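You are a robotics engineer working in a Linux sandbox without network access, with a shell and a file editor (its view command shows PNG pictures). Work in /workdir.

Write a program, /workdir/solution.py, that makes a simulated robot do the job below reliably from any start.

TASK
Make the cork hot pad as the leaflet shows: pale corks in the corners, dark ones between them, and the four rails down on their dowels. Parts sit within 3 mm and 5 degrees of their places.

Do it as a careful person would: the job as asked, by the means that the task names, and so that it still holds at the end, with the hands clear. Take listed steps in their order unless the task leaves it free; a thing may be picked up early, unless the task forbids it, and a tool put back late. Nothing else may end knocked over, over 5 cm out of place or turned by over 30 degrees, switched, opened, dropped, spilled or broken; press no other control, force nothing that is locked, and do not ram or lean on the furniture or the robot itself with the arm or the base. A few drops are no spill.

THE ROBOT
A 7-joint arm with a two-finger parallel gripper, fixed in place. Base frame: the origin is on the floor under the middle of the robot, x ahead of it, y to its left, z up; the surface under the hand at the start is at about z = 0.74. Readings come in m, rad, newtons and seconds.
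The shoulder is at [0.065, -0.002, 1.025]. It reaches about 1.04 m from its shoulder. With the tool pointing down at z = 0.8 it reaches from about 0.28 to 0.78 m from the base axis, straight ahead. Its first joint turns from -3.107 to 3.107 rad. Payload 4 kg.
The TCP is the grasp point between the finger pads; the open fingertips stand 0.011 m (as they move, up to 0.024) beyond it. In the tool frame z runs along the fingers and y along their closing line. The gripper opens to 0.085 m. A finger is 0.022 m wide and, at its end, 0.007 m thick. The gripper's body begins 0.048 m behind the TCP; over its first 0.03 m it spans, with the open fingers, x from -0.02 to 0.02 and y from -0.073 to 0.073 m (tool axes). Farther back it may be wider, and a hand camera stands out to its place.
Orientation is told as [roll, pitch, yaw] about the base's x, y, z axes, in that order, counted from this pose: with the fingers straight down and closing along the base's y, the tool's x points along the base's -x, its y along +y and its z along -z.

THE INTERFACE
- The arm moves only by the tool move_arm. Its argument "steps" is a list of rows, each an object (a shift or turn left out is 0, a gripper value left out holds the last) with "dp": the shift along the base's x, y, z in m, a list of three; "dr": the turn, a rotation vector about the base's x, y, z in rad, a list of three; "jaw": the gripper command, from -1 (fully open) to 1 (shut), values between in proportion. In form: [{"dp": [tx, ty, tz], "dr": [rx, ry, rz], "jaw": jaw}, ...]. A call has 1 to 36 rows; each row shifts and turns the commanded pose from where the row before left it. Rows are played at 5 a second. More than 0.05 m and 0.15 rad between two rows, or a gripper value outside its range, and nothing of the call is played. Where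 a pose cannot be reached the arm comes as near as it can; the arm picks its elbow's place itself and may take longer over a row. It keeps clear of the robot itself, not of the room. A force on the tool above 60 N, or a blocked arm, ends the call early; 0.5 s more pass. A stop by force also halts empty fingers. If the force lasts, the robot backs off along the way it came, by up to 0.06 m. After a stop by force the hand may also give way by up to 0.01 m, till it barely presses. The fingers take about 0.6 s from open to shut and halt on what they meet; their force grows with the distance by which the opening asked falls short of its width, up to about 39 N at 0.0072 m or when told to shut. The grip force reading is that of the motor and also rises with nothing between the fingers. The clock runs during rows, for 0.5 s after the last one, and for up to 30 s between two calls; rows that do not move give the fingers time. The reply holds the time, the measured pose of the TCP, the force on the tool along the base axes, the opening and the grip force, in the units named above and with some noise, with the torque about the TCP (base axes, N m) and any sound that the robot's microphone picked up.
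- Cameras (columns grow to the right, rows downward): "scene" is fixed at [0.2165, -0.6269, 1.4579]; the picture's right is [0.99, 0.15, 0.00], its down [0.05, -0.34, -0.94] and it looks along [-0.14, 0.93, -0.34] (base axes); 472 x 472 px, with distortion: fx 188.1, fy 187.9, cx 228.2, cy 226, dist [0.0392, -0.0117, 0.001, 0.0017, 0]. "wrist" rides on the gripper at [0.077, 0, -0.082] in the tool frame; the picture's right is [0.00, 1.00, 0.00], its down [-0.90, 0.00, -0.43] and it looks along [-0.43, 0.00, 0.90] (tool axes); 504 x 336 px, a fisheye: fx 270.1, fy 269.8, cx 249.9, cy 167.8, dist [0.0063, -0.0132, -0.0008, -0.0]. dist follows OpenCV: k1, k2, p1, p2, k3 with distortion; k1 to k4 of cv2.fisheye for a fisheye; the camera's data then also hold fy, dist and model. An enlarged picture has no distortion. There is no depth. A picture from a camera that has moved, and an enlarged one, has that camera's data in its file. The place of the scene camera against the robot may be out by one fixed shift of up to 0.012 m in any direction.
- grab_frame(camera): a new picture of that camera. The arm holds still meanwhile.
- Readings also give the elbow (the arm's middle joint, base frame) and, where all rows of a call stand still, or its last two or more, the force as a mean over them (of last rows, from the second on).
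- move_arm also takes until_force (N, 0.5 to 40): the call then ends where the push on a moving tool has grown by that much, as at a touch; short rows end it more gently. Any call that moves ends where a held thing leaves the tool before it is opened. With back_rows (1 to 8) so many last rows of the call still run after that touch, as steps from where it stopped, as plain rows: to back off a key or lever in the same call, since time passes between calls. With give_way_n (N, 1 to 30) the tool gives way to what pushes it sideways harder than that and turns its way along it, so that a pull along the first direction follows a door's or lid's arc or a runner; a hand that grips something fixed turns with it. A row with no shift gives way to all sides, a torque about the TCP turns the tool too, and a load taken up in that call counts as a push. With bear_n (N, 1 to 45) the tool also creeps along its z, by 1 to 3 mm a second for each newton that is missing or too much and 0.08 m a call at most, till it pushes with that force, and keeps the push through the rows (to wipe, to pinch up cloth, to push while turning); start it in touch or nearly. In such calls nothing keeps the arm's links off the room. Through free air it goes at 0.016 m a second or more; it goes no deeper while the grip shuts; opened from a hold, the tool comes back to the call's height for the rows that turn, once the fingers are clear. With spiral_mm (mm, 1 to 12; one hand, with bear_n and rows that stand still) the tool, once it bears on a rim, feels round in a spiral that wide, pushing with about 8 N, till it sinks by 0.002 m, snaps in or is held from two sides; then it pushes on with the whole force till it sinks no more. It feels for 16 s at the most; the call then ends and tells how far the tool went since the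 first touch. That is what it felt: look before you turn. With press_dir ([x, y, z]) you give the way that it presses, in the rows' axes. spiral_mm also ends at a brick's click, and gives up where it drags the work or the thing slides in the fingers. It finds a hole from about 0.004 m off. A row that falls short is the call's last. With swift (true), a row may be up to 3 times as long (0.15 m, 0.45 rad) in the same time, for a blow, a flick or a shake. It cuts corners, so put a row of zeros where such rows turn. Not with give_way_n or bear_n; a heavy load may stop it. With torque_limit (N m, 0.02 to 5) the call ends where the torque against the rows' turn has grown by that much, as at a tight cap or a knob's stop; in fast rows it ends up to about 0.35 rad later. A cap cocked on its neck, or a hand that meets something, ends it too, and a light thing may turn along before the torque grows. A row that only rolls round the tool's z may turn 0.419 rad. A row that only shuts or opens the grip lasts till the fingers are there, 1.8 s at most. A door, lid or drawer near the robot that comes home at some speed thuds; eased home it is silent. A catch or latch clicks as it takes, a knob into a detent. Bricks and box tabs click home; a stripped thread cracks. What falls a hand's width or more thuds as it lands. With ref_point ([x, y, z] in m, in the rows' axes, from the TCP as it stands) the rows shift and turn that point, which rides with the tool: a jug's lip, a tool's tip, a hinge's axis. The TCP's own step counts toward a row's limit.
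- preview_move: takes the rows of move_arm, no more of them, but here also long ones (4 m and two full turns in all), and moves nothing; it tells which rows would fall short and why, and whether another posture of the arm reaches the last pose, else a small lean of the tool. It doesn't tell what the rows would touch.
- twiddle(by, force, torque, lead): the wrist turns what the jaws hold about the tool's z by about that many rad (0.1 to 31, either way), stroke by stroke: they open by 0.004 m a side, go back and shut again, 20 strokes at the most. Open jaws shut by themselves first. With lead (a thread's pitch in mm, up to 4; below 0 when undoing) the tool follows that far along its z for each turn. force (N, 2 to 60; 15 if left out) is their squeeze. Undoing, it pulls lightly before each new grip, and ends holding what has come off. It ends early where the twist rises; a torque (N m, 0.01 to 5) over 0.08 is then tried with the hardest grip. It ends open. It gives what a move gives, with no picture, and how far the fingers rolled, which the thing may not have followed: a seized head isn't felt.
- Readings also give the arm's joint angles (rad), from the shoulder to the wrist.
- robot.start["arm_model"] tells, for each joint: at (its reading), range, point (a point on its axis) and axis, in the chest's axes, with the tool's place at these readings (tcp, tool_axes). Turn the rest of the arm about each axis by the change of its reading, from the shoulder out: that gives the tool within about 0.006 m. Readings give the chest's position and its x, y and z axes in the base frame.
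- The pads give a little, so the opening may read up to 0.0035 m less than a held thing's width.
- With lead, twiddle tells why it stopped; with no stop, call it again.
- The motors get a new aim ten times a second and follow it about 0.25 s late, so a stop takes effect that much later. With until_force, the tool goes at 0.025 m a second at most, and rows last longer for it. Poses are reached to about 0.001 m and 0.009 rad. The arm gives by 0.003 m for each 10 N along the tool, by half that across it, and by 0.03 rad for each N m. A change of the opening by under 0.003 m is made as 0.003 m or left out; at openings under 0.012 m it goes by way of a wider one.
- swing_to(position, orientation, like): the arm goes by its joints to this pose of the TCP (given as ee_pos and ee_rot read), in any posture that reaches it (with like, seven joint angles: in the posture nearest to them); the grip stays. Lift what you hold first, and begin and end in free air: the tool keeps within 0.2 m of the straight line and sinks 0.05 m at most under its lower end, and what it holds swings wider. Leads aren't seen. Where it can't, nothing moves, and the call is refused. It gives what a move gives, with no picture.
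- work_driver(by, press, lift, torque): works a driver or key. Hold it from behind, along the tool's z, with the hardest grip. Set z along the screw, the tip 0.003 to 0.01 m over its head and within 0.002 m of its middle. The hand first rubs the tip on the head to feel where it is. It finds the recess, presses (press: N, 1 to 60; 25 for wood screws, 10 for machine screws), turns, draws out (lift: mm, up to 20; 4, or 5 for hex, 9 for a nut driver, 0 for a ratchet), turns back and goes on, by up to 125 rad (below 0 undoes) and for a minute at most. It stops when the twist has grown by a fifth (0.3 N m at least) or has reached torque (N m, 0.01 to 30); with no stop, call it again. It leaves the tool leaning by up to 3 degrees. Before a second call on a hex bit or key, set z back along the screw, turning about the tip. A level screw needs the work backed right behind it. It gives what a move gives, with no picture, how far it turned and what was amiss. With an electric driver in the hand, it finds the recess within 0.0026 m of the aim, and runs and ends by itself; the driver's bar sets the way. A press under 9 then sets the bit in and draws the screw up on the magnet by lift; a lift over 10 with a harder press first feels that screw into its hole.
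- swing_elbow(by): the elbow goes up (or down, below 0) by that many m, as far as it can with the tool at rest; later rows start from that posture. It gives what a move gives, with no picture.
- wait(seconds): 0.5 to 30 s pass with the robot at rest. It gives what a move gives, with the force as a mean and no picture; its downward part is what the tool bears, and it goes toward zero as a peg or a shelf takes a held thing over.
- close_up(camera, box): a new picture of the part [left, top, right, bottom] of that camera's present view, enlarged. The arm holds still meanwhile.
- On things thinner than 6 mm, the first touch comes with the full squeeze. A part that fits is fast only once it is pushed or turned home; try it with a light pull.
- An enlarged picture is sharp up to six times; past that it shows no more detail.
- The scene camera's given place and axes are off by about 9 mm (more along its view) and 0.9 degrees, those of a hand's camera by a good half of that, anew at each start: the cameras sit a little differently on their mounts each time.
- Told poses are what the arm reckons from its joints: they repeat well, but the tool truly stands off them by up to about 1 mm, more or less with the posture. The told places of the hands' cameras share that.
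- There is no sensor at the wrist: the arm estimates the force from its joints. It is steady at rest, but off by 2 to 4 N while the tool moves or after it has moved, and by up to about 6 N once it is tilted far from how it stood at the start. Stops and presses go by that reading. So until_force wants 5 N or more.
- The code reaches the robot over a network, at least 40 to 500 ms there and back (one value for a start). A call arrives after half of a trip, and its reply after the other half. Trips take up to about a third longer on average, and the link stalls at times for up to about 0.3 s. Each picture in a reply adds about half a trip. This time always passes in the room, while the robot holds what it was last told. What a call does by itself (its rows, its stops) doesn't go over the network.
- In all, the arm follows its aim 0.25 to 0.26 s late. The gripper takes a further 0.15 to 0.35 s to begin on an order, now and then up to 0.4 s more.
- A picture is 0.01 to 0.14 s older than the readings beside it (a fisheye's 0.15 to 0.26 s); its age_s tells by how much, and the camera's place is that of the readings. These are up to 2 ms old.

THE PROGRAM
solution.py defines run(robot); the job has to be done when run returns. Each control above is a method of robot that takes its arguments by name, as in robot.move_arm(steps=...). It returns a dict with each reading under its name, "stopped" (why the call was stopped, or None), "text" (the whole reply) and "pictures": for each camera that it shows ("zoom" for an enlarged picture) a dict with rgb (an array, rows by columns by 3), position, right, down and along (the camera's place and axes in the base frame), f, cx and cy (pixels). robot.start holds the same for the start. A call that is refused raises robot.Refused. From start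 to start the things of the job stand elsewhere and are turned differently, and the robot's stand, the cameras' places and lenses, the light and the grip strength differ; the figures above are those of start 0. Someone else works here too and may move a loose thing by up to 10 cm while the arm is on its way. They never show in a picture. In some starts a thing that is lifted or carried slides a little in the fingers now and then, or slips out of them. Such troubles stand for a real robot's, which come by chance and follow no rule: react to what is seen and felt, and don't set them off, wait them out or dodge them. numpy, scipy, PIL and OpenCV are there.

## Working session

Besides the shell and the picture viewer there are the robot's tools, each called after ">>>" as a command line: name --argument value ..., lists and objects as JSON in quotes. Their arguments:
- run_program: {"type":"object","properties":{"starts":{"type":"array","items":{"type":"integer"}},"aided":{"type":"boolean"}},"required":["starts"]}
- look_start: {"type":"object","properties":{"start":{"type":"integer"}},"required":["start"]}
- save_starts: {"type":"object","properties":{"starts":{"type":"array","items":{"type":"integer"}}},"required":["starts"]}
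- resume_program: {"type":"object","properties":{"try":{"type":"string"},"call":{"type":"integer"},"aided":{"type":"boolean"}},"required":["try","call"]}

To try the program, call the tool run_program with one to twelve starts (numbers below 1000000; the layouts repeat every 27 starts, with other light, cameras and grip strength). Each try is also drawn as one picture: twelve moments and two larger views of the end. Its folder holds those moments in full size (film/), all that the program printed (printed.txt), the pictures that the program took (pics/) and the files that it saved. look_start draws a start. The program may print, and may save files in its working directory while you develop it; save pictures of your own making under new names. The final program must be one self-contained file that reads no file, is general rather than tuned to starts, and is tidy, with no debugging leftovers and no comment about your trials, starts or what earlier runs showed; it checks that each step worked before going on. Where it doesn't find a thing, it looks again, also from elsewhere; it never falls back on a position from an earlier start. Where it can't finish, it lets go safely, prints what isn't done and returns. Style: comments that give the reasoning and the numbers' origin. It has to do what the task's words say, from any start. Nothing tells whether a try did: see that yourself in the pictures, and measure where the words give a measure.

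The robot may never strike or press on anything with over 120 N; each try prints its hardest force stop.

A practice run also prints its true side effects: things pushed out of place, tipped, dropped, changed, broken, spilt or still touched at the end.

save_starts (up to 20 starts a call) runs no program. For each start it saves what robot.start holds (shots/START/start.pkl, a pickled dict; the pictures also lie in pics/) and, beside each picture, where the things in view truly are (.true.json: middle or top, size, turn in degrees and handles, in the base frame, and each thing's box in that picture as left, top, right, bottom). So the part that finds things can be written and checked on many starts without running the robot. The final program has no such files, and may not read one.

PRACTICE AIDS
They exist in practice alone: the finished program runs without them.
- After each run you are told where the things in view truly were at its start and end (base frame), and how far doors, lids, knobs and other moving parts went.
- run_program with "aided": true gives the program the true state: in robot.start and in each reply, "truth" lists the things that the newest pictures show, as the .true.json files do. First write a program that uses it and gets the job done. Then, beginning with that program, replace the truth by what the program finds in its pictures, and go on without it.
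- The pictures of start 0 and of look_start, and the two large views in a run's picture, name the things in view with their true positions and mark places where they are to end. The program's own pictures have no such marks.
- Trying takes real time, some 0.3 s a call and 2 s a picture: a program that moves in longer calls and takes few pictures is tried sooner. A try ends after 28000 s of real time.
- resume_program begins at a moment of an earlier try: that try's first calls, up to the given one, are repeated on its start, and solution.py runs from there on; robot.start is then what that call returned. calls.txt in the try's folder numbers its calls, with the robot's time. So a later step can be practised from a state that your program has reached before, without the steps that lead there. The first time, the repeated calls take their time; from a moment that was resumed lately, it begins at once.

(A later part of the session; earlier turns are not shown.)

```bash
cd /workdir && cat src/c_view.py src/d_fit.py
```

```text
# -------------------------------------------------------------------------------------- shapes

def box_corners(half_x, half_y, low, high):
    return np.array([[x, y, z] for x in (-half_x, half_x) for y in (-half_y, half_y) for z in (low, high)])


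def circle(radius, centre=(0.0, 0.0, 0.0), count=20):
    """Corners of a level circle, anticlockwise from above."""
    return np.array([heading(a) for a in np.arange(count) * 2 * np.pi / count]) * radius + centre


def box_distance(points, half):
    """Distance from a box about the origin, in as many dimensions as half has; below 0 inside."""
    excess = np.abs(points) - half
    return np.linalg.norm(np.maximum(excess, 0), axis=-1) + np.minimum(excess.max(-1), 0)


@dataclass(frozen=True, eq=False)
class Shape:
    """A convex body about its middle, long along x."""
    half: np.ndarray
    corners: np.ndarray
    is_round: bool = False

    @staticmethod
    def block(length, width, height, bevel=0.0):
        half = np.array([length, width, height]) / 2
        return Shape(half, np.vstack([box_corners(x, y, -z, z) for x, y, z in half - bevel * (1 - np.eye(3))]))

    def distance(self, points):
        if self.is_round:
            return box_distance(np.stack([points[..., 0], np.hypot(points[..., 1], points[..., 2])], -1),
                                self.half[:2])
        return box_distance(points, self.half)


CORK = Shape(np.array([CORK_LEN / 2, CORK_R, CORK_R]),
             np.vstack([circle(CORK_R - inset, (0, 0, end * (CORK_LEN / 2 - CORK_BEVEL + inset)), 24)
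                        for end in (-1, 1) for inset in (0, CORK_BEVEL)])[:, ::-1], is_round=True)
RAIL = Shape.block(RAIL_LEN, RAIL_W, RAIL_H, RAIL_BEVEL)
PLATE = Shape.block(2 * PLATE_HALF, 2 * PLATE_HALF, PLATE_TOP, PLATE_BEVEL)


@dataclass(eq=False)
class Part:
    kind: str                # "pale", "dark" or "rail"
    pose: Pose
    failures: int = 0

    @property
    def shape(self):
        return RAIL if self.kind == "rail" else CORK

    @property
    def body(self):
        return self.shape, self.pose

    def spine(self):
        """Points along its middle line."""
        return self.pose.at(np.linspace(-0.8, 0.8, 17)[:, None] * [self.shape.half[0], 0, 0])

    def overlaps(self, other):
        return (self.shape.distance(self.pose.local(other.spine())) < 0.002).mean() > 0.2


def pocket(cell_x, cell_y, side):
    """A seated cork. Pale ones lie along x in the corners, dark ones along y between them."""
    middle = np.array([cell_x * CELL, cell_y * CELL, PLATE_TOP + CORK_R])
    if cell_x and cell_y:
        return Part("pale", Pose.flat(middle + [0, side * CELL / 4, 0], 0.0))
    return Part("dark", Pose.flat(middle + [side * CELL / 4, 0, 0], np.pi / 2))


# In the leaflet's order: the left corners, the right ones, then left, front, back and right.
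POCKETS = [pocket(x, y, side) for x, y in ((-1, 1), (-1, -1), (1, 1), (1, -1), (-1, 0), (0, -1), (0, 1), (1, 0))
           for side in (1, -1)]
# Likewise the rails: front, back, left, right.
RAIL_SEATS = [Part("rail", quarter_turn(quarters) @ Pose.flat([*RAIL_SEAT, PLATE_TOP + RAIL_H / 2], 0.0))
              for quarters in (0, 2, 3, 1)]
SEATS = POCKETS + RAIL_SEATS


def finger_sections(opening):
    """Four corners for each cross-section of the two fingers, from the tip back, in tool axes.
    The sizes are traced from the fingers' outline in the wrist picture."""
    inner, tip = opening / 2, tip_depth(opening)
    # Behind the tip; inner and outer face, from the pad; half width.
    sections = [(0.0, 0.0, 0.007, 0.011), (0.008, 0.0, 0.008, 0.011), (0.009, 0.0, 0.016, 0.011),
                (0.038, 0.0, 0.020, 0.011), (0.044, -0.002, 0.028, 0.02), (0.072, -0.002, 0.036, 0.02)]
    return np.array([[[(x, side * (inner + y), tip - back) for x in (-half, half) for y in (near, far)]
                      for back, near, far, half in sections] for side in (-1, 1)])


# -------------------------------------------------------------------------------------- camera

class View:
    """A wrist picture with its geometry. mount corrects the camera's told place and axes."""

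    def __init__(self, picture, mount, opening):
        rgb = np.asarray(picture["rgb"])
        axes = np.array([picture["right"], picture["down"], picture["along"]], float).T
        u, _, vt = np.linalg.svd(axes)
        self.told = Pose(np.array(picture["position"], float), u @ vt)
        self.camera = self.told.nudged(mount)
        # The camera's place is told more finely than the tool's, so the tool is taken from it.
        self.tool = self.told @ Pose(CAMERA_AT, CAMERA_AXES).inverse()
        self.focal = np.array([picture["f"], picture.get("fy", picture["f"])], float)
        self.centre = np.array([picture["cx"], picture["cy"]], float)
        self.fisheye = np.array(picture["dist"], float) if picture.get("model") == "fisheye" else None
        self.image = cv2.GaussianBlur(rgb.astype(np.float32), (0, 0), 0.7)
        self.clear = np.pad(np.ones(np.array(rgb.shape[:2]) - 4, np.uint8), 2)
        for finger in finger_sections(opening):
            for piece in zip(finger, finger[1:]):
                self.cover(self.clear, self.tool.at(np.vstack(piece)), 0.001)
        # The table is the bluest large surface, and every part is warmer. Red less blue, weighted
        # to give 0 on the table, shows the parts but not their shadows.
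        colours = self.image[(self.clear > 0) & (self.image.sum(2) > 120)]
        ratio = colours[:, 0] / (colours[:, 2] + 1) if len(colours) else np.ones(1)
        self.warm = np.array([1.0, 0.0, -np.median(ratio[ratio <= 1.15 * np.percentile(ratio, 6)])])

    def project(self, points, camera=None):
        """Pixels of points (of any leading shape)."""
        v = (camera or self.camera).local(points)
        if self.fisheye is None:
            return v[..., :2] / np.maximum(v[..., 2:], 1e-3) * self.focal + self.centre
        radius = np.maximum(np.hypot(v[..., 0], v[..., 1]), 1e-9)
        angle = np.minimum(np.arctan2(radius, v[..., 2]), 1.5)
        angle = angle * np.polyval(np.r_[self.fisheye[::-1], 1.0], angle ** 2)
        return v[..., :2] * (angle / radius)[..., None] * self.focal + self.centre

    def colours(self, pixels):
        return self._sample(self.image, pixels, cv2.INTER_LINEAR)

    def is_warm(self, colours):
        """A rail under a sheen is the least warm part, with a fifth more red than the table."""
        return colours @ self.warm > 0.13 * colours[..., 0] + 2

    def shows(self, pixels, clear=None):
        """Which pixels lie in the picture with nothing in front of them."""
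        return self._sample(self.clear if clear is None else clear, pixels, cv2.INTER_NEAREST) > 0

    @staticmethod
    def _sample(image, pixels, method):
        grid = pixels.reshape(len(pixels), -1, 2).astype(np.float32)
        return cv2.remap(image, grid, None, method).reshape(pixels.shape[:-1] + image.shape[2:])

    def rim(self, corners):
        """Which corners of a convex body make its outline, anticlockwise as seen."""
        v = self.camera.local(corners)
        flat = v[:, :2] / np.maximum(v[:, 2:], 1e-3)
        return cv2.convexHull((1000 * flat).astype(np.float32), clockwise=True, returnPoints=False).ravel()

    def cover(self, mask, corners, margin):
        """Blanks a convex body, and a margin round it, in a mask of this picture's size."""
        outline = np.round(self.project(along_loop(corners[self.rim(corners)], 0.01, True)[0]))
        outline = [outline.clip(-3000, 3000).astype(np.int32)]
        width = 2 * margin * self.focal[0] / np.linalg.norm(corners.mean(0) - self.camera.p)
        cv2.fillPoly(mask, outline, 0)
        cv2.polylines(mask, outline, True, 0, int(width) + 1)

    def without(self, bodies, margin=0.001):
        """The mask of what is clear, less these (shape, pose) pairs."""
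        mask = self.clear.copy()
        for shape, pose in bodies:
            self.cover(mask, pose.at(shape.corners), margin)
        return mask


def along_loop(corners, spacing, with_corners=False):
    """Evenly spaced points round a closed polygon, and its direction at each."""
    sides = np.roll(corners, -1, 0) - corners
    starts = np.r_[0, np.cumsum(np.linalg.norm(sides, axis=1))]
    marks = np.arange(spacing / 2, starts[-1], spacing)
    if with_corners:
        marks = np.union1d(marks, starts[:-1])
    side = np.searchsorted(starts, marks, "right") - 1
    directions = unit(sides[side])
    return corners[side] + directions * (marks - starts[side])[:, None], directions
# ------------------------------------------------------------------------------ fitting by edges

LIGHT = np.full(3, 1 / 3)            # colour weights that rise with brightness
RED, BLUE = np.eye(3)[[0, 2]]
LEVEL = [0, 1, 5]                    # what a thing lying flat may change: x, y and its yaw


def edge_loop(corners, spacing, weights):
    """Rows of point, direction and colour weights; the weighted colour is higher inside the loop."""
    points, directions = along_loop(corners, spacing)
    return np.hstack([points, directions, np.tile(weights, (len(points), 1))])


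def outline(view, pose, corners, spacing, weights):
    return edge_loop(corners[view.rim(pose.at(corners))], spacing, weights)


# Blue print is dark in the red channel, yellow print in the blue one.
DOT_EDGES = np.vstack([edge_loop(circle(BLUE_DOT_R, at, 40), 0.002, -RED) for at in circle(DOT_OFFSET, UP * TILE_TOP, 4)]
                      + [edge_loop(circle(YELLOW_DOT_R, UP * TILE_TOP, 40), 0.002, -BLUE)])
BORDER_EDGES = edge_loop(circle(BORDER_HALF * np.sqrt(2), UP * TILE_TOP, 4) @ about_z(np.pi / 4), 0.004, RED)
HOLE_EDGES = np.vstack([edge_loop(circle(HOLE_R, (end * HOLE_OFFSET, 0, RAIL_H / 2), 40), 0.001, -LIGHT)
                        for end in (-1, 1)])
PLATE_CORNERS = PLATE.corners + UP * PLATE_TOP / 2


def plate_edges(view, pose):
    return outline(view, pose, PLATE_CORNERS, 0.004, view.warm)


def rough_base_edges(view, pose):
    """Without the tile's border, which a wide search would mix up with the tile's own rim."""
    return np.vstack([plate_edges(view, pose), DOT_EDGES])


def base_edges(view, pose):
    return np.vstack([rough_base_edges(view, pose), BORDER_EDGES])


def cork_edges(view, pose):
    return outline(view, pose, CORK.corners, 0.002, view.warm)


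def rail_edges(view, pose):
    return np.vstack([outline(view, pose, RAIL.corners, 0.003, view.warm * [0.7, 1, 1]), HOLE_EDGES])


def raised_rail_edges(view, pose):
    """Over the base a rail is no warmer than its ground, but still has less blue in it."""
    return np.vstack([outline(view, pose, RAIL.corners, 0.002, -BLUE), HOLE_EDGES])


class Trace:
    """Where a model's edges really lie in a picture, searched within reach across each edge."""

    MIN_STEP = 2.0           # grey levels a pixel; the grain of the smoothed picture is below 1

    def __init__(self, view, pose, edges, reach, clear=None):
        here = view.project(pose.at(edges[:, :3]))
        ahead = unit(view.project(pose.at(edges[:, :3] + 1e-4 * edges[:, 3:6])) - here)
        outward = ahead[:, ::-1] * [-1, 1]
        scale = view.focal[0] / np.linalg.norm(pose.at(edges[:, :3]) - view.camera.p, axis=1)
        span = np.maximum(reach * scale, 1.5)
        offsets = np.linspace(-1, 1, 25) * span[:, None]
        line = here[:, None] + offsets[..., None] * outward[:, None]
        before, after = view.colours(line - 0.75 * outward[:, None]), view.colours(line + 0.75 * outward[:, None])
        drop = ((before - after) * edges[:, None, 6:]).sum(-1) / 1.5
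        visible = view.shows(line, clear)
        drop[~visible] = 0
        rows, best = np.arange(len(edges)), drop.argmax(1).clip(1, 23)
        left, peak, right = (drop[rows, best + k] for k in (-1, 0, 1))
        found = (visible[:, 12] & visible[rows, best - 1] & visible[rows, best + 1]
                 & (peak > self.MIN_STEP) & (peak >= np.maximum(left, right)))
        shift = offsets[rows, best] + span / 24 * (right - left) / np.maximum(2 * peak - left - right, 1e-6)
        self.view, self.visible, self.total = view, visible[:, 12].sum(), len(edges)
        self.points = edges[found, :3]
        self.pixels = (here + shift[:, None] * outward)[found]
        self.normals = (outward / scale[:, None])[found]

    def misses(self, pose, camera=None):
        """How far each found edge point lies from the model's, in metres."""
        return ((self.view.project(pose.at(self.points), camera) - self.pixels) * self.normals).sum(1)

    def support(self, pose, within):
        """The share of the visible edge points that were found where the model has them."""
        return (np.abs(self.misses(pose)) < within).sum() / max(self.visible, 1)

    def firmness(self, pose, within, size):
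        """How many edge points, in effect, hold the pose against its least resisted level move."""
        misses = self.misses(pose)
        steps = 1e-4 * np.eye(6)[LEVEL] / [[1], [1], [size]]
        slopes = np.array([self.misses(pose.nudged(step)) - misses for step in steps])[:, np.abs(misses) < within]
        return np.linalg.eigvalsh(slopes @ slopes.T)[0] / 1e-8


def fit(view, pose, edges_of, reaches, free=LEVEL, clear=None):
    """Draws a pose onto its edges, searching ever closer. Gives the pose and its last trace."""
    def stepped(values):
        step = np.zeros(6)
        step[free] = values
        return pose.nudged(step)

    for reach in reaches:
        trace = Trace(view, pose, edges_of(view, pose), reach, clear)
        # The weak pull toward no change only settles what the picture leaves open.
        pose = stepped(least_squares(
            lambda x: np.r_[trace.misses(stepped(x)), x * np.where(np.array(free) < 3, 0.1, 0.003)] / reach,
            np.zeros(len(free)), loss="cauchy", f_scale=0.2, x_scale=0.001, max_nfev=15).x)
    return pose, trace


# ------------------------------------------------------------------------ searching by template

class Chart:
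    """A picture redrawn from above on a level plane, as a mask of what is warmer than the table."""

    def __init__(self, view, height, step, clear=None, slant=1.3):
        self.step = step
        radius = slant * (view.camera.p[2] - height)
        ticks = np.arange(-radius, radius, step)
        grid = np.stack(np.meshgrid(ticks, ticks, [0.0]), -1)[:, :, 0]
        self.points = grid + [*view.camera.p[:2], height]
        pixels = view.project(self.points)
        self.known = (view.shows(pixels, clear) & (np.linalg.norm(grid, axis=-1) < radius)).astype(np.float32)
        self.warm = self.known * view.is_warm(view.colours(pixels))

    def candidates(self, shape, angles, least, count):
        """Poses at which the shape is warm within and has table round it, the best first."""
        band = 0.009
        size = int((np.hypot(*shape.half[:2]) + band) / self.step) + 1
        ticks = np.arange(-size, size + 1) * self.step
        grid = np.stack(np.meshgrid(ticks, ticks, [0.0]), -1)[:, :, 0]
        best, best_angle = np.zeros_like(self.warm), np.zeros_like(self.warm)
        for angle in angles:
            distance = box_distance((grid @ about_z(angle))[..., :2], shape.half[:2])
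            # Seen aslant a body looks larger, so the band counts more the farther out it is.
            score = (self._mean(distance < 0, 0.0) - self._mean(distance.clip(0) * (distance < band), 1.0))
            best_angle[score > best] = angle
            best = np.maximum(best, score)
        window = np.ones([2 * int(min(shape.half[1], 0.03) / self.step) + 1] * 2, np.uint8)
        peaks = np.argwhere((best > least) & (best >= cv2.dilate(best, window)))
        peaks = sorted(map(tuple, peaks), key=lambda at: -best[at])
        return [Pose.flat(self.points[at], best_angle[at]) for at in peaks[:count]]

    def _mean(self, weights, unseen):
        kernel = (weights / weights.sum()).astype(np.float32)
        warm, known = (cv2.filter2D(layer, -1, kernel, borderType=cv2.BORDER_CONSTANT)
                       for layer in (self.warm, self.known))
        return np.where(known > 0.5, warm / np.maximum(known, 0.5), unseen)


# ----------------------------------------------------------------------------- finding the base

def search_base(view, table, clear=None):
    """The base anywhere in a picture, to a few millimetres; or None."""
    chart = Chart(view, table + PLATE_TOP / 2, 0.003, clear, slant=1.6)
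    for guess in chart.candidates(PLATE, np.radians(np.arange(0, 90, 3)), 0.4, 3):
        # Its height is left free, to take up the error in the camera's place.
        pose, trace = fit(view, guess.raised(-PLATE_TOP / 2), plate_edges, (0.015, 0.01, 0.006, 0.003),
                          LEVEL + [2], clear)
        if trace.support(pose, 0.002) > 0.65 and trace.visible > 0.5 * trace.total and abs(pose.p[2] - table) < 0.03:
            return pose
    return None


def fit_base(view, guess, clear):
    """The base from a guess that is within 4 mm. Gives it with its trace and its support."""
    pose, _ = fit(view, guess, rough_base_edges, (0.004, 0.002), clear=clear)
    pose, trace = fit(view, pose, base_edges, (0.0015, 0.001), clear=clear)
    return pose, trace, trace.support(pose, 0.0008)


def calibrate(views, base):
    """The camera's mount and the base, with the table's height, that agree with all views.
    Also gives the least support that any view lends them."""
    mount = np.zeros(6)
    poses = [fit(view, base, plate_edges, (0.02, 0.012, 0.006, 0.003), LEVEL + [2])[0] for view in views]
    for reach in (0.003, 0.003, 0.0015, 0.001, 0.001):
        traces = [Trace(view, pose, base_edges(view, pose), reach) for view, pose in zip(views, poses)]

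        def misses(x):
            pose = base.nudged(np.r_[x[6:9], 0, 0, x[9]])
            return np.concatenate([t.misses(pose, t.view.told.nudged(x[:6])) for t in traces] + [0.02 * x[:6]]) / reach

        x = least_squares(misses, np.r_[mount, np.zeros(4)], loss="soft_l1", f_scale=0.2, x_scale=0.001).x
        mount, base = x[:6], base.nudged(np.r_[x[6:9], 0, 0, x[9]])
        poses = [base] * len(views)
        for view in views:
            view.camera = view.told.nudged(mount)
    return mount, base, min(trace.support(base, 0.0007) for trace in traces)


def divider_contrast(view, base):
    """How much brighter than their sides the pockets' dividing walls look, were this the base."""
    run = np.linspace(-0.015, 0.015, 11)[:, None]
    contrast = []
    for seat in POCKETS[::2]:
        cell, pose = np.round(seat.pose.p / CELL) * CELL + UP * WALL_TOP, base @ seat.pose
        line = base.at(cell) + run * pose.R[:, 0]
        left, top, right = (view.colours(view.project(line + k * WALL * pose.R[:, 1])) @ LIGHT for k in (-1, 0, 1))
        contrast.append(np.mean((2 * top - left - right) / (top + 1)))
    return np.mean(contrast)
```

```bash
cd /workdir && cat src/e_parts.py src/f_bench.py src/g_plan.py
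```

```text
# ------------------------------------------------------------------------------ finding the parts

def facing_colour(view, pose):
    """Median colour along the side of a cork that faces the camera."""
    middle = unit(pose.local(view.camera.p) * [0, 1, 1]) * CORK_R
    points = np.linspace(-0.012, 0.012, 9)[:, None] * [1, 0, 0] + middle
    return np.median(view.colours(view.project(pose.at(points))), 0)


def shade_of(view, pose):
    """Green over red is about 0.6 on a dark cork and 0.8 on a pale one, once the colour cast is
    taken out (the table's red over blue is 0.9 in neutral light). Greyer things are no corks."""
    red, green, _ = facing_colour(view, pose)
    ratio = green / (red + 1e-6) * np.sqrt(-view.warm[2] / 0.9)
    return "dark" if ratio < 0.68 else "pale" if ratio < 0.9 else None


def pocket_step(view, pose):
    """The step in brightness, as a share of it, at the foot of a pocket's far wall. A cork hides
    that step behind its own smooth side. None if this view is too steep or too flat to tell."""
    eye = pose.local(view.camera.p)
    slope, near = abs(eye[1]) / eye[2], np.sign(eye[1])
    foot = np.linspace(-0.01, 0.01, 11)[:, None] * [1, 0, 0] + [0, -near * (CELL / 2 - WALL) / 2, -CORK_R]
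    pixels = view.project(pose.at([foot + [0, near * 0.0018, 0], foot + [0, 0, 0.0018 / max(slope, 0.1)]]))
    if not (0.42 < slope < 1.2 and abs(eye[0]) < eye[2] and view.shows(pixels).all()):
        return None
    floor, wall = np.median(view.colours(pixels) @ LIGHT, axis=1)
    return abs(floor - wall) / max(floor, wall, 1.0)


def looks_seated(view, base, seat):
    """Whether the picture shows the right part in this seat; None if it cannot tell."""
    pose = base @ seat.pose
    if seat.kind == "rail":
        trace = Trace(view, pose, raised_rail_edges(view, pose), 0.003)
        DEBUG("rail look", None, trace.visible / trace.total, trace.support(pose, 0.0012))
        return None if trace.visible < 0.5 * trace.total else trace.support(pose, 0.0012) > 0.6
    step = pocket_step(view, pose)
    DEBUG("step", None, step, shade_of(view, pose))
    return None if step is None else step < 0.17 and shade_of(view, pose) == seat.kind


def spot_parts(view, table, hidden):
    """The corks and rails that lie on the table in this picture, outside the hidden bodies."""
    parts = []
    for shape, edges_of, step, least in ((RAIL, rail_edges, 4, 0.5), (CORK, cork_edges, 12, 0.4)):
        clear = view.without(hidden + [part.body for part in parts], 0.002)
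        chart = Chart(view, table + shape.half[2], 0.002, clear, slant=1.1)
        for guess in chart.candidates(shape, np.radians(np.arange(0, 180, step)), least, 24):
            pose, trace = fit(view, guess, edges_of, (0.006, 0.004, 0.0025), clear=clear)
            part = Part("rail" if shape is RAIL else shade_of(view, pose), pose)
            # A rail's long sides fit anywhere along it, so one of its holes has to be there too.
            fits = trace.support(pose, 0.0013) > 0.7 and trace.visible > 0.75 * trace.total
            if shape is RAIL:
                fits = fits and Trace(view, pose, HOLE_EDGES, 0.002, clear).support(pose, 0.001) > 0.4
            if fits and part.kind and not any(other.overlaps(part) for other in parts):
                parts.append(part)
    return parts


def table_borders(views, base):
    """Where the bare table is seen to end, to the left, right, back and front of the base.
    Each border is a pose on the table whose x axis points back onto it; None if out of sight."""
    borders = {}
    for name, quarter, lines in (("right", 0, (-0.18, 0.1)), ("back", 1, (-0.1, 0.1)),
                                 ("left", 2, (-0.1, 0.18)), ("front", 3, (-0.25, 0.25))):
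        frame = base @ quarter_turn(quarter)
        out, across = np.arange(0.1, 0.75, 0.003), np.arange(*lines, 0.003)
        grid = frame.at(np.stack(np.meshgrid(out, across, [0.0]), -1)[:, :, 0])
        known = bare = np.zeros(grid.shape[:2], bool)
        for view in views:
            pixels = view.project(grid)
            colours, shown = view.colours(pixels), view.shows(pixels)
            known, bare = known | shown, bare | (shown & ~view.is_warm(colours) & (colours[..., 2] > 50))
        bare = cv2.morphologyEx(bare.astype(np.uint8), cv2.MORPH_OPEN, np.ones((5, 5))) > 0
        last = len(out) - 1 - bare[:, ::-1].argmax(1)
        ends = bare.any(1) & ((known & (out > out[last][:, None])).sum(1) > 35)
        borders[name] = None
        if ends.mean() > 0.5:
            slope, offset = siegelslopes(out[last][ends], across[ends])
            borders[name] = frame @ Pose.flat([offset, 0, 0], np.pi - np.arctan(slope))
    return borders
# ----------------------------------------------------------------------------------- the bench

def hand_points(opening):
    """Points on the fingers, close enough together to meet a dowel, and on the hand's bulk."""
    t = np.linspace(0, 1, 7)[:, None, None]
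    fingers = []
    for sections in finger_sections(opening):
        levels = np.vstack([sections[:3], sections[2] + t[1:] * (sections[3] - sections[2])])
        for left, right in ((levels[:, 0], levels[:, 2]), (levels[:, 1], levels[:, 3])):
            fingers.append((left + t * (right - left)).reshape(-1, 3))
        fingers.append(sections[4:].reshape(-1, 3))
    camera = box_corners(0.022, 0.025, -0.024, 0.024) + CAMERA_AT
    wrist = [circle(0.05, (0, 0, z), 12) for z in (-0.06, -0.31)]
    wrist_camera = box_corners(0.02, 0.047, -0.19, -0.155) + [0.06, 0, 0]
    return np.vstack(fingers + wrist + [camera, wrist_camera])


# The base as blocks: the plate, the walled field, the tile and the eight dowels.
BASE_BLOCKS = [(Shape.block(2 * half, 2 * half, top), Pose.flat([x, y, top / 2], 0.0)) for half, top, (x, y, _) in
               [(PLATE_HALF, PLATE_TOP, (0, 0, 0)), (1.5 * CELL + WALL / 2, WALL_TOP, (0, 0, 0)),
                (TILE_HALF, TILE_TOP, (0, 0, 0))]
               + [(DOWEL_R, DOWEL_TOP, seat.pose.at([end * HOLE_OFFSET, 0, 0]))
                  for seat in RAIL_SEATS for end in (-1, 1)]]


class Bench:
    """What is known of the table: the base, what is seated in it, the loose parts and the room."""

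    def __init__(self, robot, arm):
        self.robot, self.arm = robot, arm
        self.mount = np.zeros(6)
        self.base = None
        self.seated = []         # the seats that have been filled
        self.loose = []
        self.held = None         # a part, posed in the tool's frame
        self.fences = []         # planes that the hand must not cross, as (point, normal)
        self.borders = []

    @property
    def table(self):
        return TABLE_GUESS if self.base is None else self.base.p[2]

    def look(self):
        return View(self.robot.grab_frame(camera="wrist")["pictures"]["wrist"], self.mount, self.arm.opening)

    def in_hand(self, view):
        return [] if self.held is None else [(self.held.shape, view.tool @ self.held.pose)]

    # ---- room to move

    def assembly(self):
        return [(shape, self.base @ pose) for shape, pose in BASE_BLOCKS + [part.body for part in self.seated]]

    def gap(self, points, but=None):
        """The least distance from points to anything that stands on the table, but one part."""
        bodies = self.assembly() + [part.body for part in self.loose if part is not but]
        middle = points[points[:, 2].argmin()]
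        return min([shape.distance(pose.local(points)).min() for shape, pose in bodies
                    if np.linalg.norm(pose.p - middle) < shape.half[0] + 0.15], default=1.0)

    def room(self, points):
        """The least distance from points to the leaflet and to walls."""
        return min([((points - point) @ normal).min() for point, normal in self.fences], default=1.0)

    def travel(self, goal, opening=None):
        """Takes the tool to a pose through the free air above the parts; gently, if it holds one.
        Where turning on the way would bring the hand too near the leaflet or a wall, it turns
        nearer to the open table in front of the base."""
        arm, start = self.arm, self.arm.aim
        points, step = hand_points(max(opening or 0, arm.opening)), 0.04
        if self.held:
            points, step = np.vstack([points, self.held.pose.at(self.held.shape.corners)]), 0.025
        needed = min(0.012, self.room(start.at(points)) - 0.001, self.room(goal.at(points)) - 0.001)
        routes = [[goal]]
        if self.fences:
            hub = self.base.at([0, -0.14, max(start.p[2], goal.p[2]) - self.table])
            for share in (0.25, 0.5, 1.0):
                for end in (start, goal):
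                    via = end.p + share * (hub - end.p)
                    routes.append([Pose(via, start.R), Pose(via, goal.R), goal])
        for route in routes:
            poses = [pose for a, b in zip([start] + route, route) for pose in arm.between(a, b)]
            if all(self.room(pose.at(points)) >= needed for pose in poses):
                break
        arrived = arm.move(*route, opening=opening, step=step, rest=2)
        if arrived:
            arm.raise_elbow()
            arm.settle()
        return arrived

    def view_from(self, target, yaw, pitch, distance, across=0.0, down=-0.12):
        """A picture in which target lies at this distance and bearing from the camera."""
        rotation = about_z(yaw) @ turn([0, pitch, 0]) @ DOWN
        sight = rotation @ CAMERA_AXES @ unit(np.array([across, down, 1.0]))
        pose = Pose(target - distance * sight - rotation @ CAMERA_AT, rotation)
        pose = self.arm.leaned_into_reach(pose, target)
        if pose is None or not self.arm.can_take(pose) or self.room(pose.at(hand_points(MAX_OPENING))) < 0.01:
            return None
        return self.look() if self.travel(pose, None if self.held else MAX_OPENING) else None

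    # ---- the base

    def find_base(self):
        """Looks for the base from high up, turning the hand where it is until it comes in sight,
        and takes it for the base only if its pockets are seen from nearer by."""
        arm = self.arm
        perch = np.r_[arm.aim.p[:2], self.table + 0.27]
        azimuth = arm.azimuth(perch)
        for turned in (None, -1.6, -2.6, -0.6, -3.6, -4.6):
            if turned is not None:
                arm.swing(tool_pose(perch, azimuth + turned))
            hint = search_base(self.look(), self.table)
            if hint is None or np.linalg.norm((hint.p - arm.shoulder)[:2]) > 0.9:
                continue
            bearing = arm.azimuth(hint.p)
            near = tool_pose(np.r_[hint.p[:2] - 0.1 * heading(bearing)[:2], perch[2]], bearing - np.pi / 2)
            arm.swing(arm.leaned_into_reach(near, hint.p))
            arm.move(opening=MAX_OPENING, rest=3)
            view = self.look()
            base = search_base(view, self.table)
            if base is not None:
                turns = [base @ quarter_turn(quarter) for quarter in range(4)]
                turns = [pose for pose in turns if pose.R[:, 1] @ heading(bearing) > 0]
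                base = max(turns, key=lambda pose: divider_contrast(view, pose))
                if divider_contrast(view, base) > 0.1:
                    return Pose(np.r_[base.p[:2], self.table], base.R)
        raise Trouble("the base was not found")

    def calibrate(self):
        """Finds the base, the table's height and the camera's mount. Three yaws show where the
        camera sits round the tool's axis, pitches and distances show heights, and shifts across
        the picture its roll. If the views disagree, the base was moved meanwhile."""
        stations = ((1, 0, 0.16, 0.4), (1, 0, 0.16, -0.4), (0, 0.3, 0.28, 0), (0, 0, 0.17, 0.35), (0, -0.3, 0.2, -0.2),
                    (2, 0, 0.16, 0.35), (2, 0.3, 0.16, -0.3), (2, -0.3, 0.28, 0))
        for _ in range(3):
            base = self.find_base()
            views = [self.view_from(base.p + UP * TILE_TOP, base.yaw - quarters * np.pi / 2, pitch, distance, across)
                     for quarters, pitch, distance, across in stations]
            views = [view for view in views if view is not None]
            if len(views) >= 5:
                mount, base, support = calibrate(views, base)
                if support > 0.7:
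                    self.mount, self.base = mount, base
                    return views
        raise Trouble("the camera could not be calibrated on the base")

    def clear_of_parts(self, view):
        return view.without([(seat.shape, self.base @ seat.pose) for seat in self.seated] + self.in_hand(view))

    def base_is_gone(self, view):
        """For pictures from the side, in which the plate's upper edge may pass for its lower one."""
        pose, trace, support = fit_base(view, self.base, self.clear_of_parts(view))
        DEBUG("side", None, (trace.visible, round(support, 2)), mm(self.base.local(pose.p)))
        return trace.visible > 50 and support < 0.45

    def track_base(self, view):
        """Brings the base up to date from a picture taken above it. False if that is not sure."""
        clear = self.clear_of_parts(view)
        pose, trace, support = fit_base(view, self.base, clear)
        if support < 0.8:
            ticks = np.linspace(-0.012, 0.012, 5)
            pose, trace, support = max((fit_base(view, self.base.shifted([x, y, 0]), clear) for x in ticks for y in ticks),
                                       key=lambda found: found[2])
        DEBUG("track", None, (trace.visible, round(support, 2), round(trace.firmness(pose, 0.0008, PLATE_HALF), 1)), (mm(self.base.local(pose.p)), round(np.degrees(pose.yaw - self.base.yaw), 2)))
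        # The tile alone has a firmness of 0.8, and gives the yaw to a tenth of a degree.
        sure = trace.visible > 50 and support > 0.7 and trace.firmness(pose, 0.0008, PLATE_HALF) > 0.5
        if sure:
            self.base = pose
        return sure

    def refind_base(self):
        """Looks for a base that has been moved. It keeps its height, and its sides their names.
        The first look is from afar, the second from near by and past whatever the hand holds."""
        for quarters, pitch, across in ((1, 0.2, 0.35), (0, 0.3, -0.35), (2, 0.3, 0.35), (1, 0.0, -0.35)):
            yaw = self.base.yaw - quarters * np.pi / 2
            view = self.view_from(self.base.p, yaw, pitch, 0.35, across)
            if view is None:
                continue
            chart = Chart(view, self.table + RAIL_H, 0.003, view.without(self.in_hand(view)), slant=1.6)
            known = self.base
            for found in chart.candidates(PLATE, known.yaw + np.radians(np.arange(-44, 45, 2)), 0.4, 2):
                self.base = Pose.flat([*found.p[:2], self.table], known.yaw + wrap(found.yaw - known.yaw))
                view = self.view_from(self.base.p + UP * TILE_TOP, yaw, 0.0, 0.19, across, -0.2)
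                if view is not None and self.track_base(view):
                    return
                self.base = known
        raise Trouble("the base was moved and not found again")

    # ---- the loose parts

    def note_parts(self, view):
        """Takes in the parts that a picture shows, and forgets those where it shows bare table."""
        hidden = self.assembly()
        seen = spot_parts(view, self.table, hidden)
        for part in list(self.loose):
            pixels = view.project(part.spine())
            again = [new for new in seen if new.overlaps(part) or part.overlaps(new)]
            if again and again[0].kind == part.kind:
                part.pose = again[0].pose
                seen.remove(again[0])
            elif again or (view.shows(pixels) & ~view.is_warm(view.colours(pixels))).mean() > 0.3:
                self.loose.remove(part)
        self.loose += seen

    def survey(self, reach=0.1, views=()):
        """Looks over the table on both sides of the base, along a line reach in front of it.
        The last view is pitched, so that the hand stays well short of what may stand to the left."""
        views = list(views)
        for x, pitch in ((0.46, 0.15), (0.26, 0.0), (0.08, 0.0), (-0.08, 0.0), (-0.15, 0.2)):
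            target = self.base.at([x - 0.3 * np.tan(0.33 + pitch), -reach, 0])
            view = self.view_from(target, self.base.yaw - np.pi, -pitch, 0.3 / np.cos(0.33 + pitch))
            if view is not None:
                views.append(view)
                self.note_parts(view)
        if not self.borders:
            for name, border in table_borders(views, self.base).items():
                if border is not None:
                    self.borders.append(border)
                    slope = LEAFLET_SLOPE if name == "back" else 0.0
                    if name != "front":
                        self.fences.append((border.p, border.at([np.cos(slope), 0, np.sin(slope)]) - border.p))
# -------------------------------------------------------------------------------------- planning

TRAVEL = 0.06                # fingertips over the table: a held part then clears the seated corks by 15 mm
SQUEEZE = 0.009              # asked of the fingers beyond a part's width; 7.2 mm give the full force
HOOK_GAP, HOOK_OPENING = 0.008, 0.05     # how the fingers stand behind the plate to draw it nearer


@dataclass(frozen=True)
class Grip:
    """A way to hold a part from above."""
    width: float
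    cover: float             # how far the fingertips reach down past its top
    yaw: float               # the tool's, against the part's
    lean: float              # the most that the tool may lean about its closing line


# The pockets leave no room beside a cork, so it is held by its ends, just short of its axis. A
# rail is held by its top third, since the fingers have to stop above the seated corks. The other
# two grips only serve to move a part to where it can be taken so.
BY_ENDS = Grip(CORK_LEN, 0.0095, np.pi / 2, 0.6)
BY_TOP = Grip(RAIL_W, 0.0055, 0.0, 0.0)
BY_FLANKS = Grip(2 * CORK_R, 0.015, 0.0, 0.5)
BY_SIDES = Grip(RAIL_W, 0.009, 0.0, 0.5)


def seating_grip(part):
    return BY_TOP if part.kind == "rail" else BY_ENDS


@dataclass(frozen=True)
class Reach:
    """A pose of the tool at a part, and how wide the fingers stand there when they do not hold."""
    tool: Pose
    opening: float
    grip: Grip
    lean: float
    cost: float


def hover_over(bench, tool, width):
    tip = tool.at([0, 0, tip_depth(width)])
    return tool.raised(max(bench.table + TRAVEL - tip[2], 0.01))


def leaned_to_suit(bench, tool, about, axis, limit, opening):
    """The tool leaned toward the robot, about a line, until the arm reaches it and the pose above
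    it with room for the hand. Gives the pose and its lean, or None."""
    arm, points = bench.arm, hand_points(opening)
    axis = axis * np.copysign(1.0, axis @ np.cross(heading(arm.azimuth(about)), UP))
    for lean in np.arange(0, limit + 1e-6, 0.01):
        pose = tool.swung(axis * lean, about)
        if arm.can_take(pose) and arm.can_take(hover_over(bench, pose, opening)) and bench.room(pose.at(points)) > 0.008:
            return pose, lean
    return None


def turn_needed(arm, pose):
    return abs(arm.winding(pose)[0] - arm.winding(arm.aim)[0])


def plan_pick(bench, part, grip, pose=None):
    """The best way to bring the open fingers round a part (were it at pose), or None."""
    pose = pose or part.pose
    depth = tip_depth(grip.width) - grip.cover + part.shape.half[2]
    options = []
    for flip in (0, np.pi):
        for along in (0.0, -0.035, 0.035) if grip is BY_SIDES else (0.0,):
            middle = pose.at([along, 0, 0])
            tool = tool_pose(middle + UP * depth, pose.yaw + grip.yaw + flip)
            found = leaned_to_suit(bench, tool, middle, tool.R[:, 1], grip.lean, grip.width + 0.01)
            if found is None:
                continue
            tool, lean = found
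            # Wide fingers forgive more; narrower ones fit between close neighbours.
            for play in (0.01, 0.007, 0.0045):
                points = np.vstack([tool.at(hand_points(grip.width + extra)) for extra in (0, play)])
                gap = bench.gap(points, but=part)
                if gap > 0.0015 and points[:, 2].min() > bench.table + 0.0015:
                    cost = lean + 0.04 * turn_needed(bench.arm, tool) + 20 * abs(along) - 40 * (play + min(gap, 0.004))
                    options.append(Reach(tool, grip.width + play, grip, lean, cost))
    return min(options, key=lambda reach: reach.cost, default=None)


def held_squarely(seat):
    """The pose in the tool of a part for this seat that has been taken as planned."""
    grip = seating_grip(seat)
    return tool_pose(UP * (tip_depth(grip.width) - grip.cover + seat.shape.half[2]), grip.yaw).inverse()


def plan_seating(bench, seat, in_hand, base=None):
    """Where the tool lets go of a part over its seat: as low as the fingers can go. in_hand is
    the part's pose in the tool. Out of plumb reach a cork is leaned, but a rail is not: its
    inner finger would meet the corks before the holes had caught the dowels."""
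    target, grip, options = (base or bench.base) @ seat.pose, seating_grip(seat), []
    opening = grip.width + 0.005
    # A cork leans about its own axis at no cost, and end down only a little.
    tangential = abs(target.R[:, 0] @ heading(bench.arm.azimuth(target.p))) < 0.7
    axis, limit = (target.R[:, 0], 0.25) if tangential else (target.R[:, 1], 0.1)
    for flip in (target, target @ quarter_turn(2)):
        found = leaned_to_suit(bench, flip @ in_hand.inverse(), target.p, axis, limit * (grip is BY_ENDS), opening)
        if found is None:
            continue
        tool, lean = found
        points = np.vstack([tool.at(hand_points(width)) for width in (grip.width, opening)])
        for rise in np.arange(0.0005, 0.03, 0.0005):
            if base or bench.gap(points + UP * rise) > 0.0007:
                cost = 3 * lean + 0.04 * turn_needed(bench.arm, tool) + 20 * rise
                options.append(Reach(tool.raised(rise), opening, grip, lean, cost))
                break
    return min(options, key=lambda reach: reach.cost, default=None)


def plan_touch(bench, seat, along):
    """The tool with its shut fingertips on top of a seated part, along it from its middle."""
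    pose = bench.base @ seat.pose
    point = pose.at([along, 0, seat.shape.half[2]])
    tools = []
    for flip in (0, np.pi):
        tool = tool_pose(point + UP * tip_depth(0), pose.yaw + flip)
        found = leaned_to_suit(bench, tool, point, np.cross(heading(bench.arm.azimuth(point)), UP), 0.3, 0.0)
        if found:
            tools.append(found[0].raised(point[2] - found[0].at(hand_points(0))[:, 2].min()))
    return min(tools, key=lambda tool: turn_needed(bench.arm, tool), default=None)


def plan_hook(bench):
    """The tool with both fingers just behind the plate, between its dowels, 2 mm over the table."""
    edge = bench.base.at([0, PLATE_HALF + HOOK_GAP, 0.002])
    tool = tool_pose(edge + FINGER_WIDTH / 2 * bench.base.R[:, 1] + UP * tip_depth(HOOK_OPENING),
                     bench.base.yaw - np.pi / 2)
    return leaned_to_suit(bench, tool, edge, bench.base.R[:, 0], 0.65, HOOK_OPENING)


def lane(bench, length):
    """The block of room that the base passes through when drawn so far toward the robot."""
    return Shape.block(2 * PLATE_HALF, length, TILE_TOP), bench.base @ Pose.flat([0, -PLATE_HALF - length / 2, 0.01], 0)


def plan_set_down(bench, part, reach):
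    """The shortest shift that takes a part, held so, to bare table where it can be taken for
    seating. The lane in front of the base stays free."""
    ticks = np.arange(-0.4, 0.401, 0.015)
    shifts = sorted((np.array([x, y, 0]) for x in ticks for y in ticks), key=np.linalg.norm)
    fingers, (shape, pose) = reach.tool.at(hand_points(reach.opening)), lane(bench, 0.05)
    for shift in shifts:
        spine, tool = part.spine() + shift, reach.tool.shifted(shift)
        if (np.linalg.norm((part.pose.p + shift - bench.arm.shoulder)[:2]) < 0.67
                and all(border.local(spine)[:, 0].min() > 0.05 for border in bench.borders)
                and shape.distance(pose.local(spine)).min() > 0.03
                and bench.gap(spine, but=part) > 0.038 and bench.gap(fingers + shift, but=part) > 0.005
                and bench.arm.can_take(tool) and bench.room(fingers + shift) > 0.01
                and plan_pick(bench, part, seating_grip(part), part.pose.shifted(shift))):
            return shift
    return None
```

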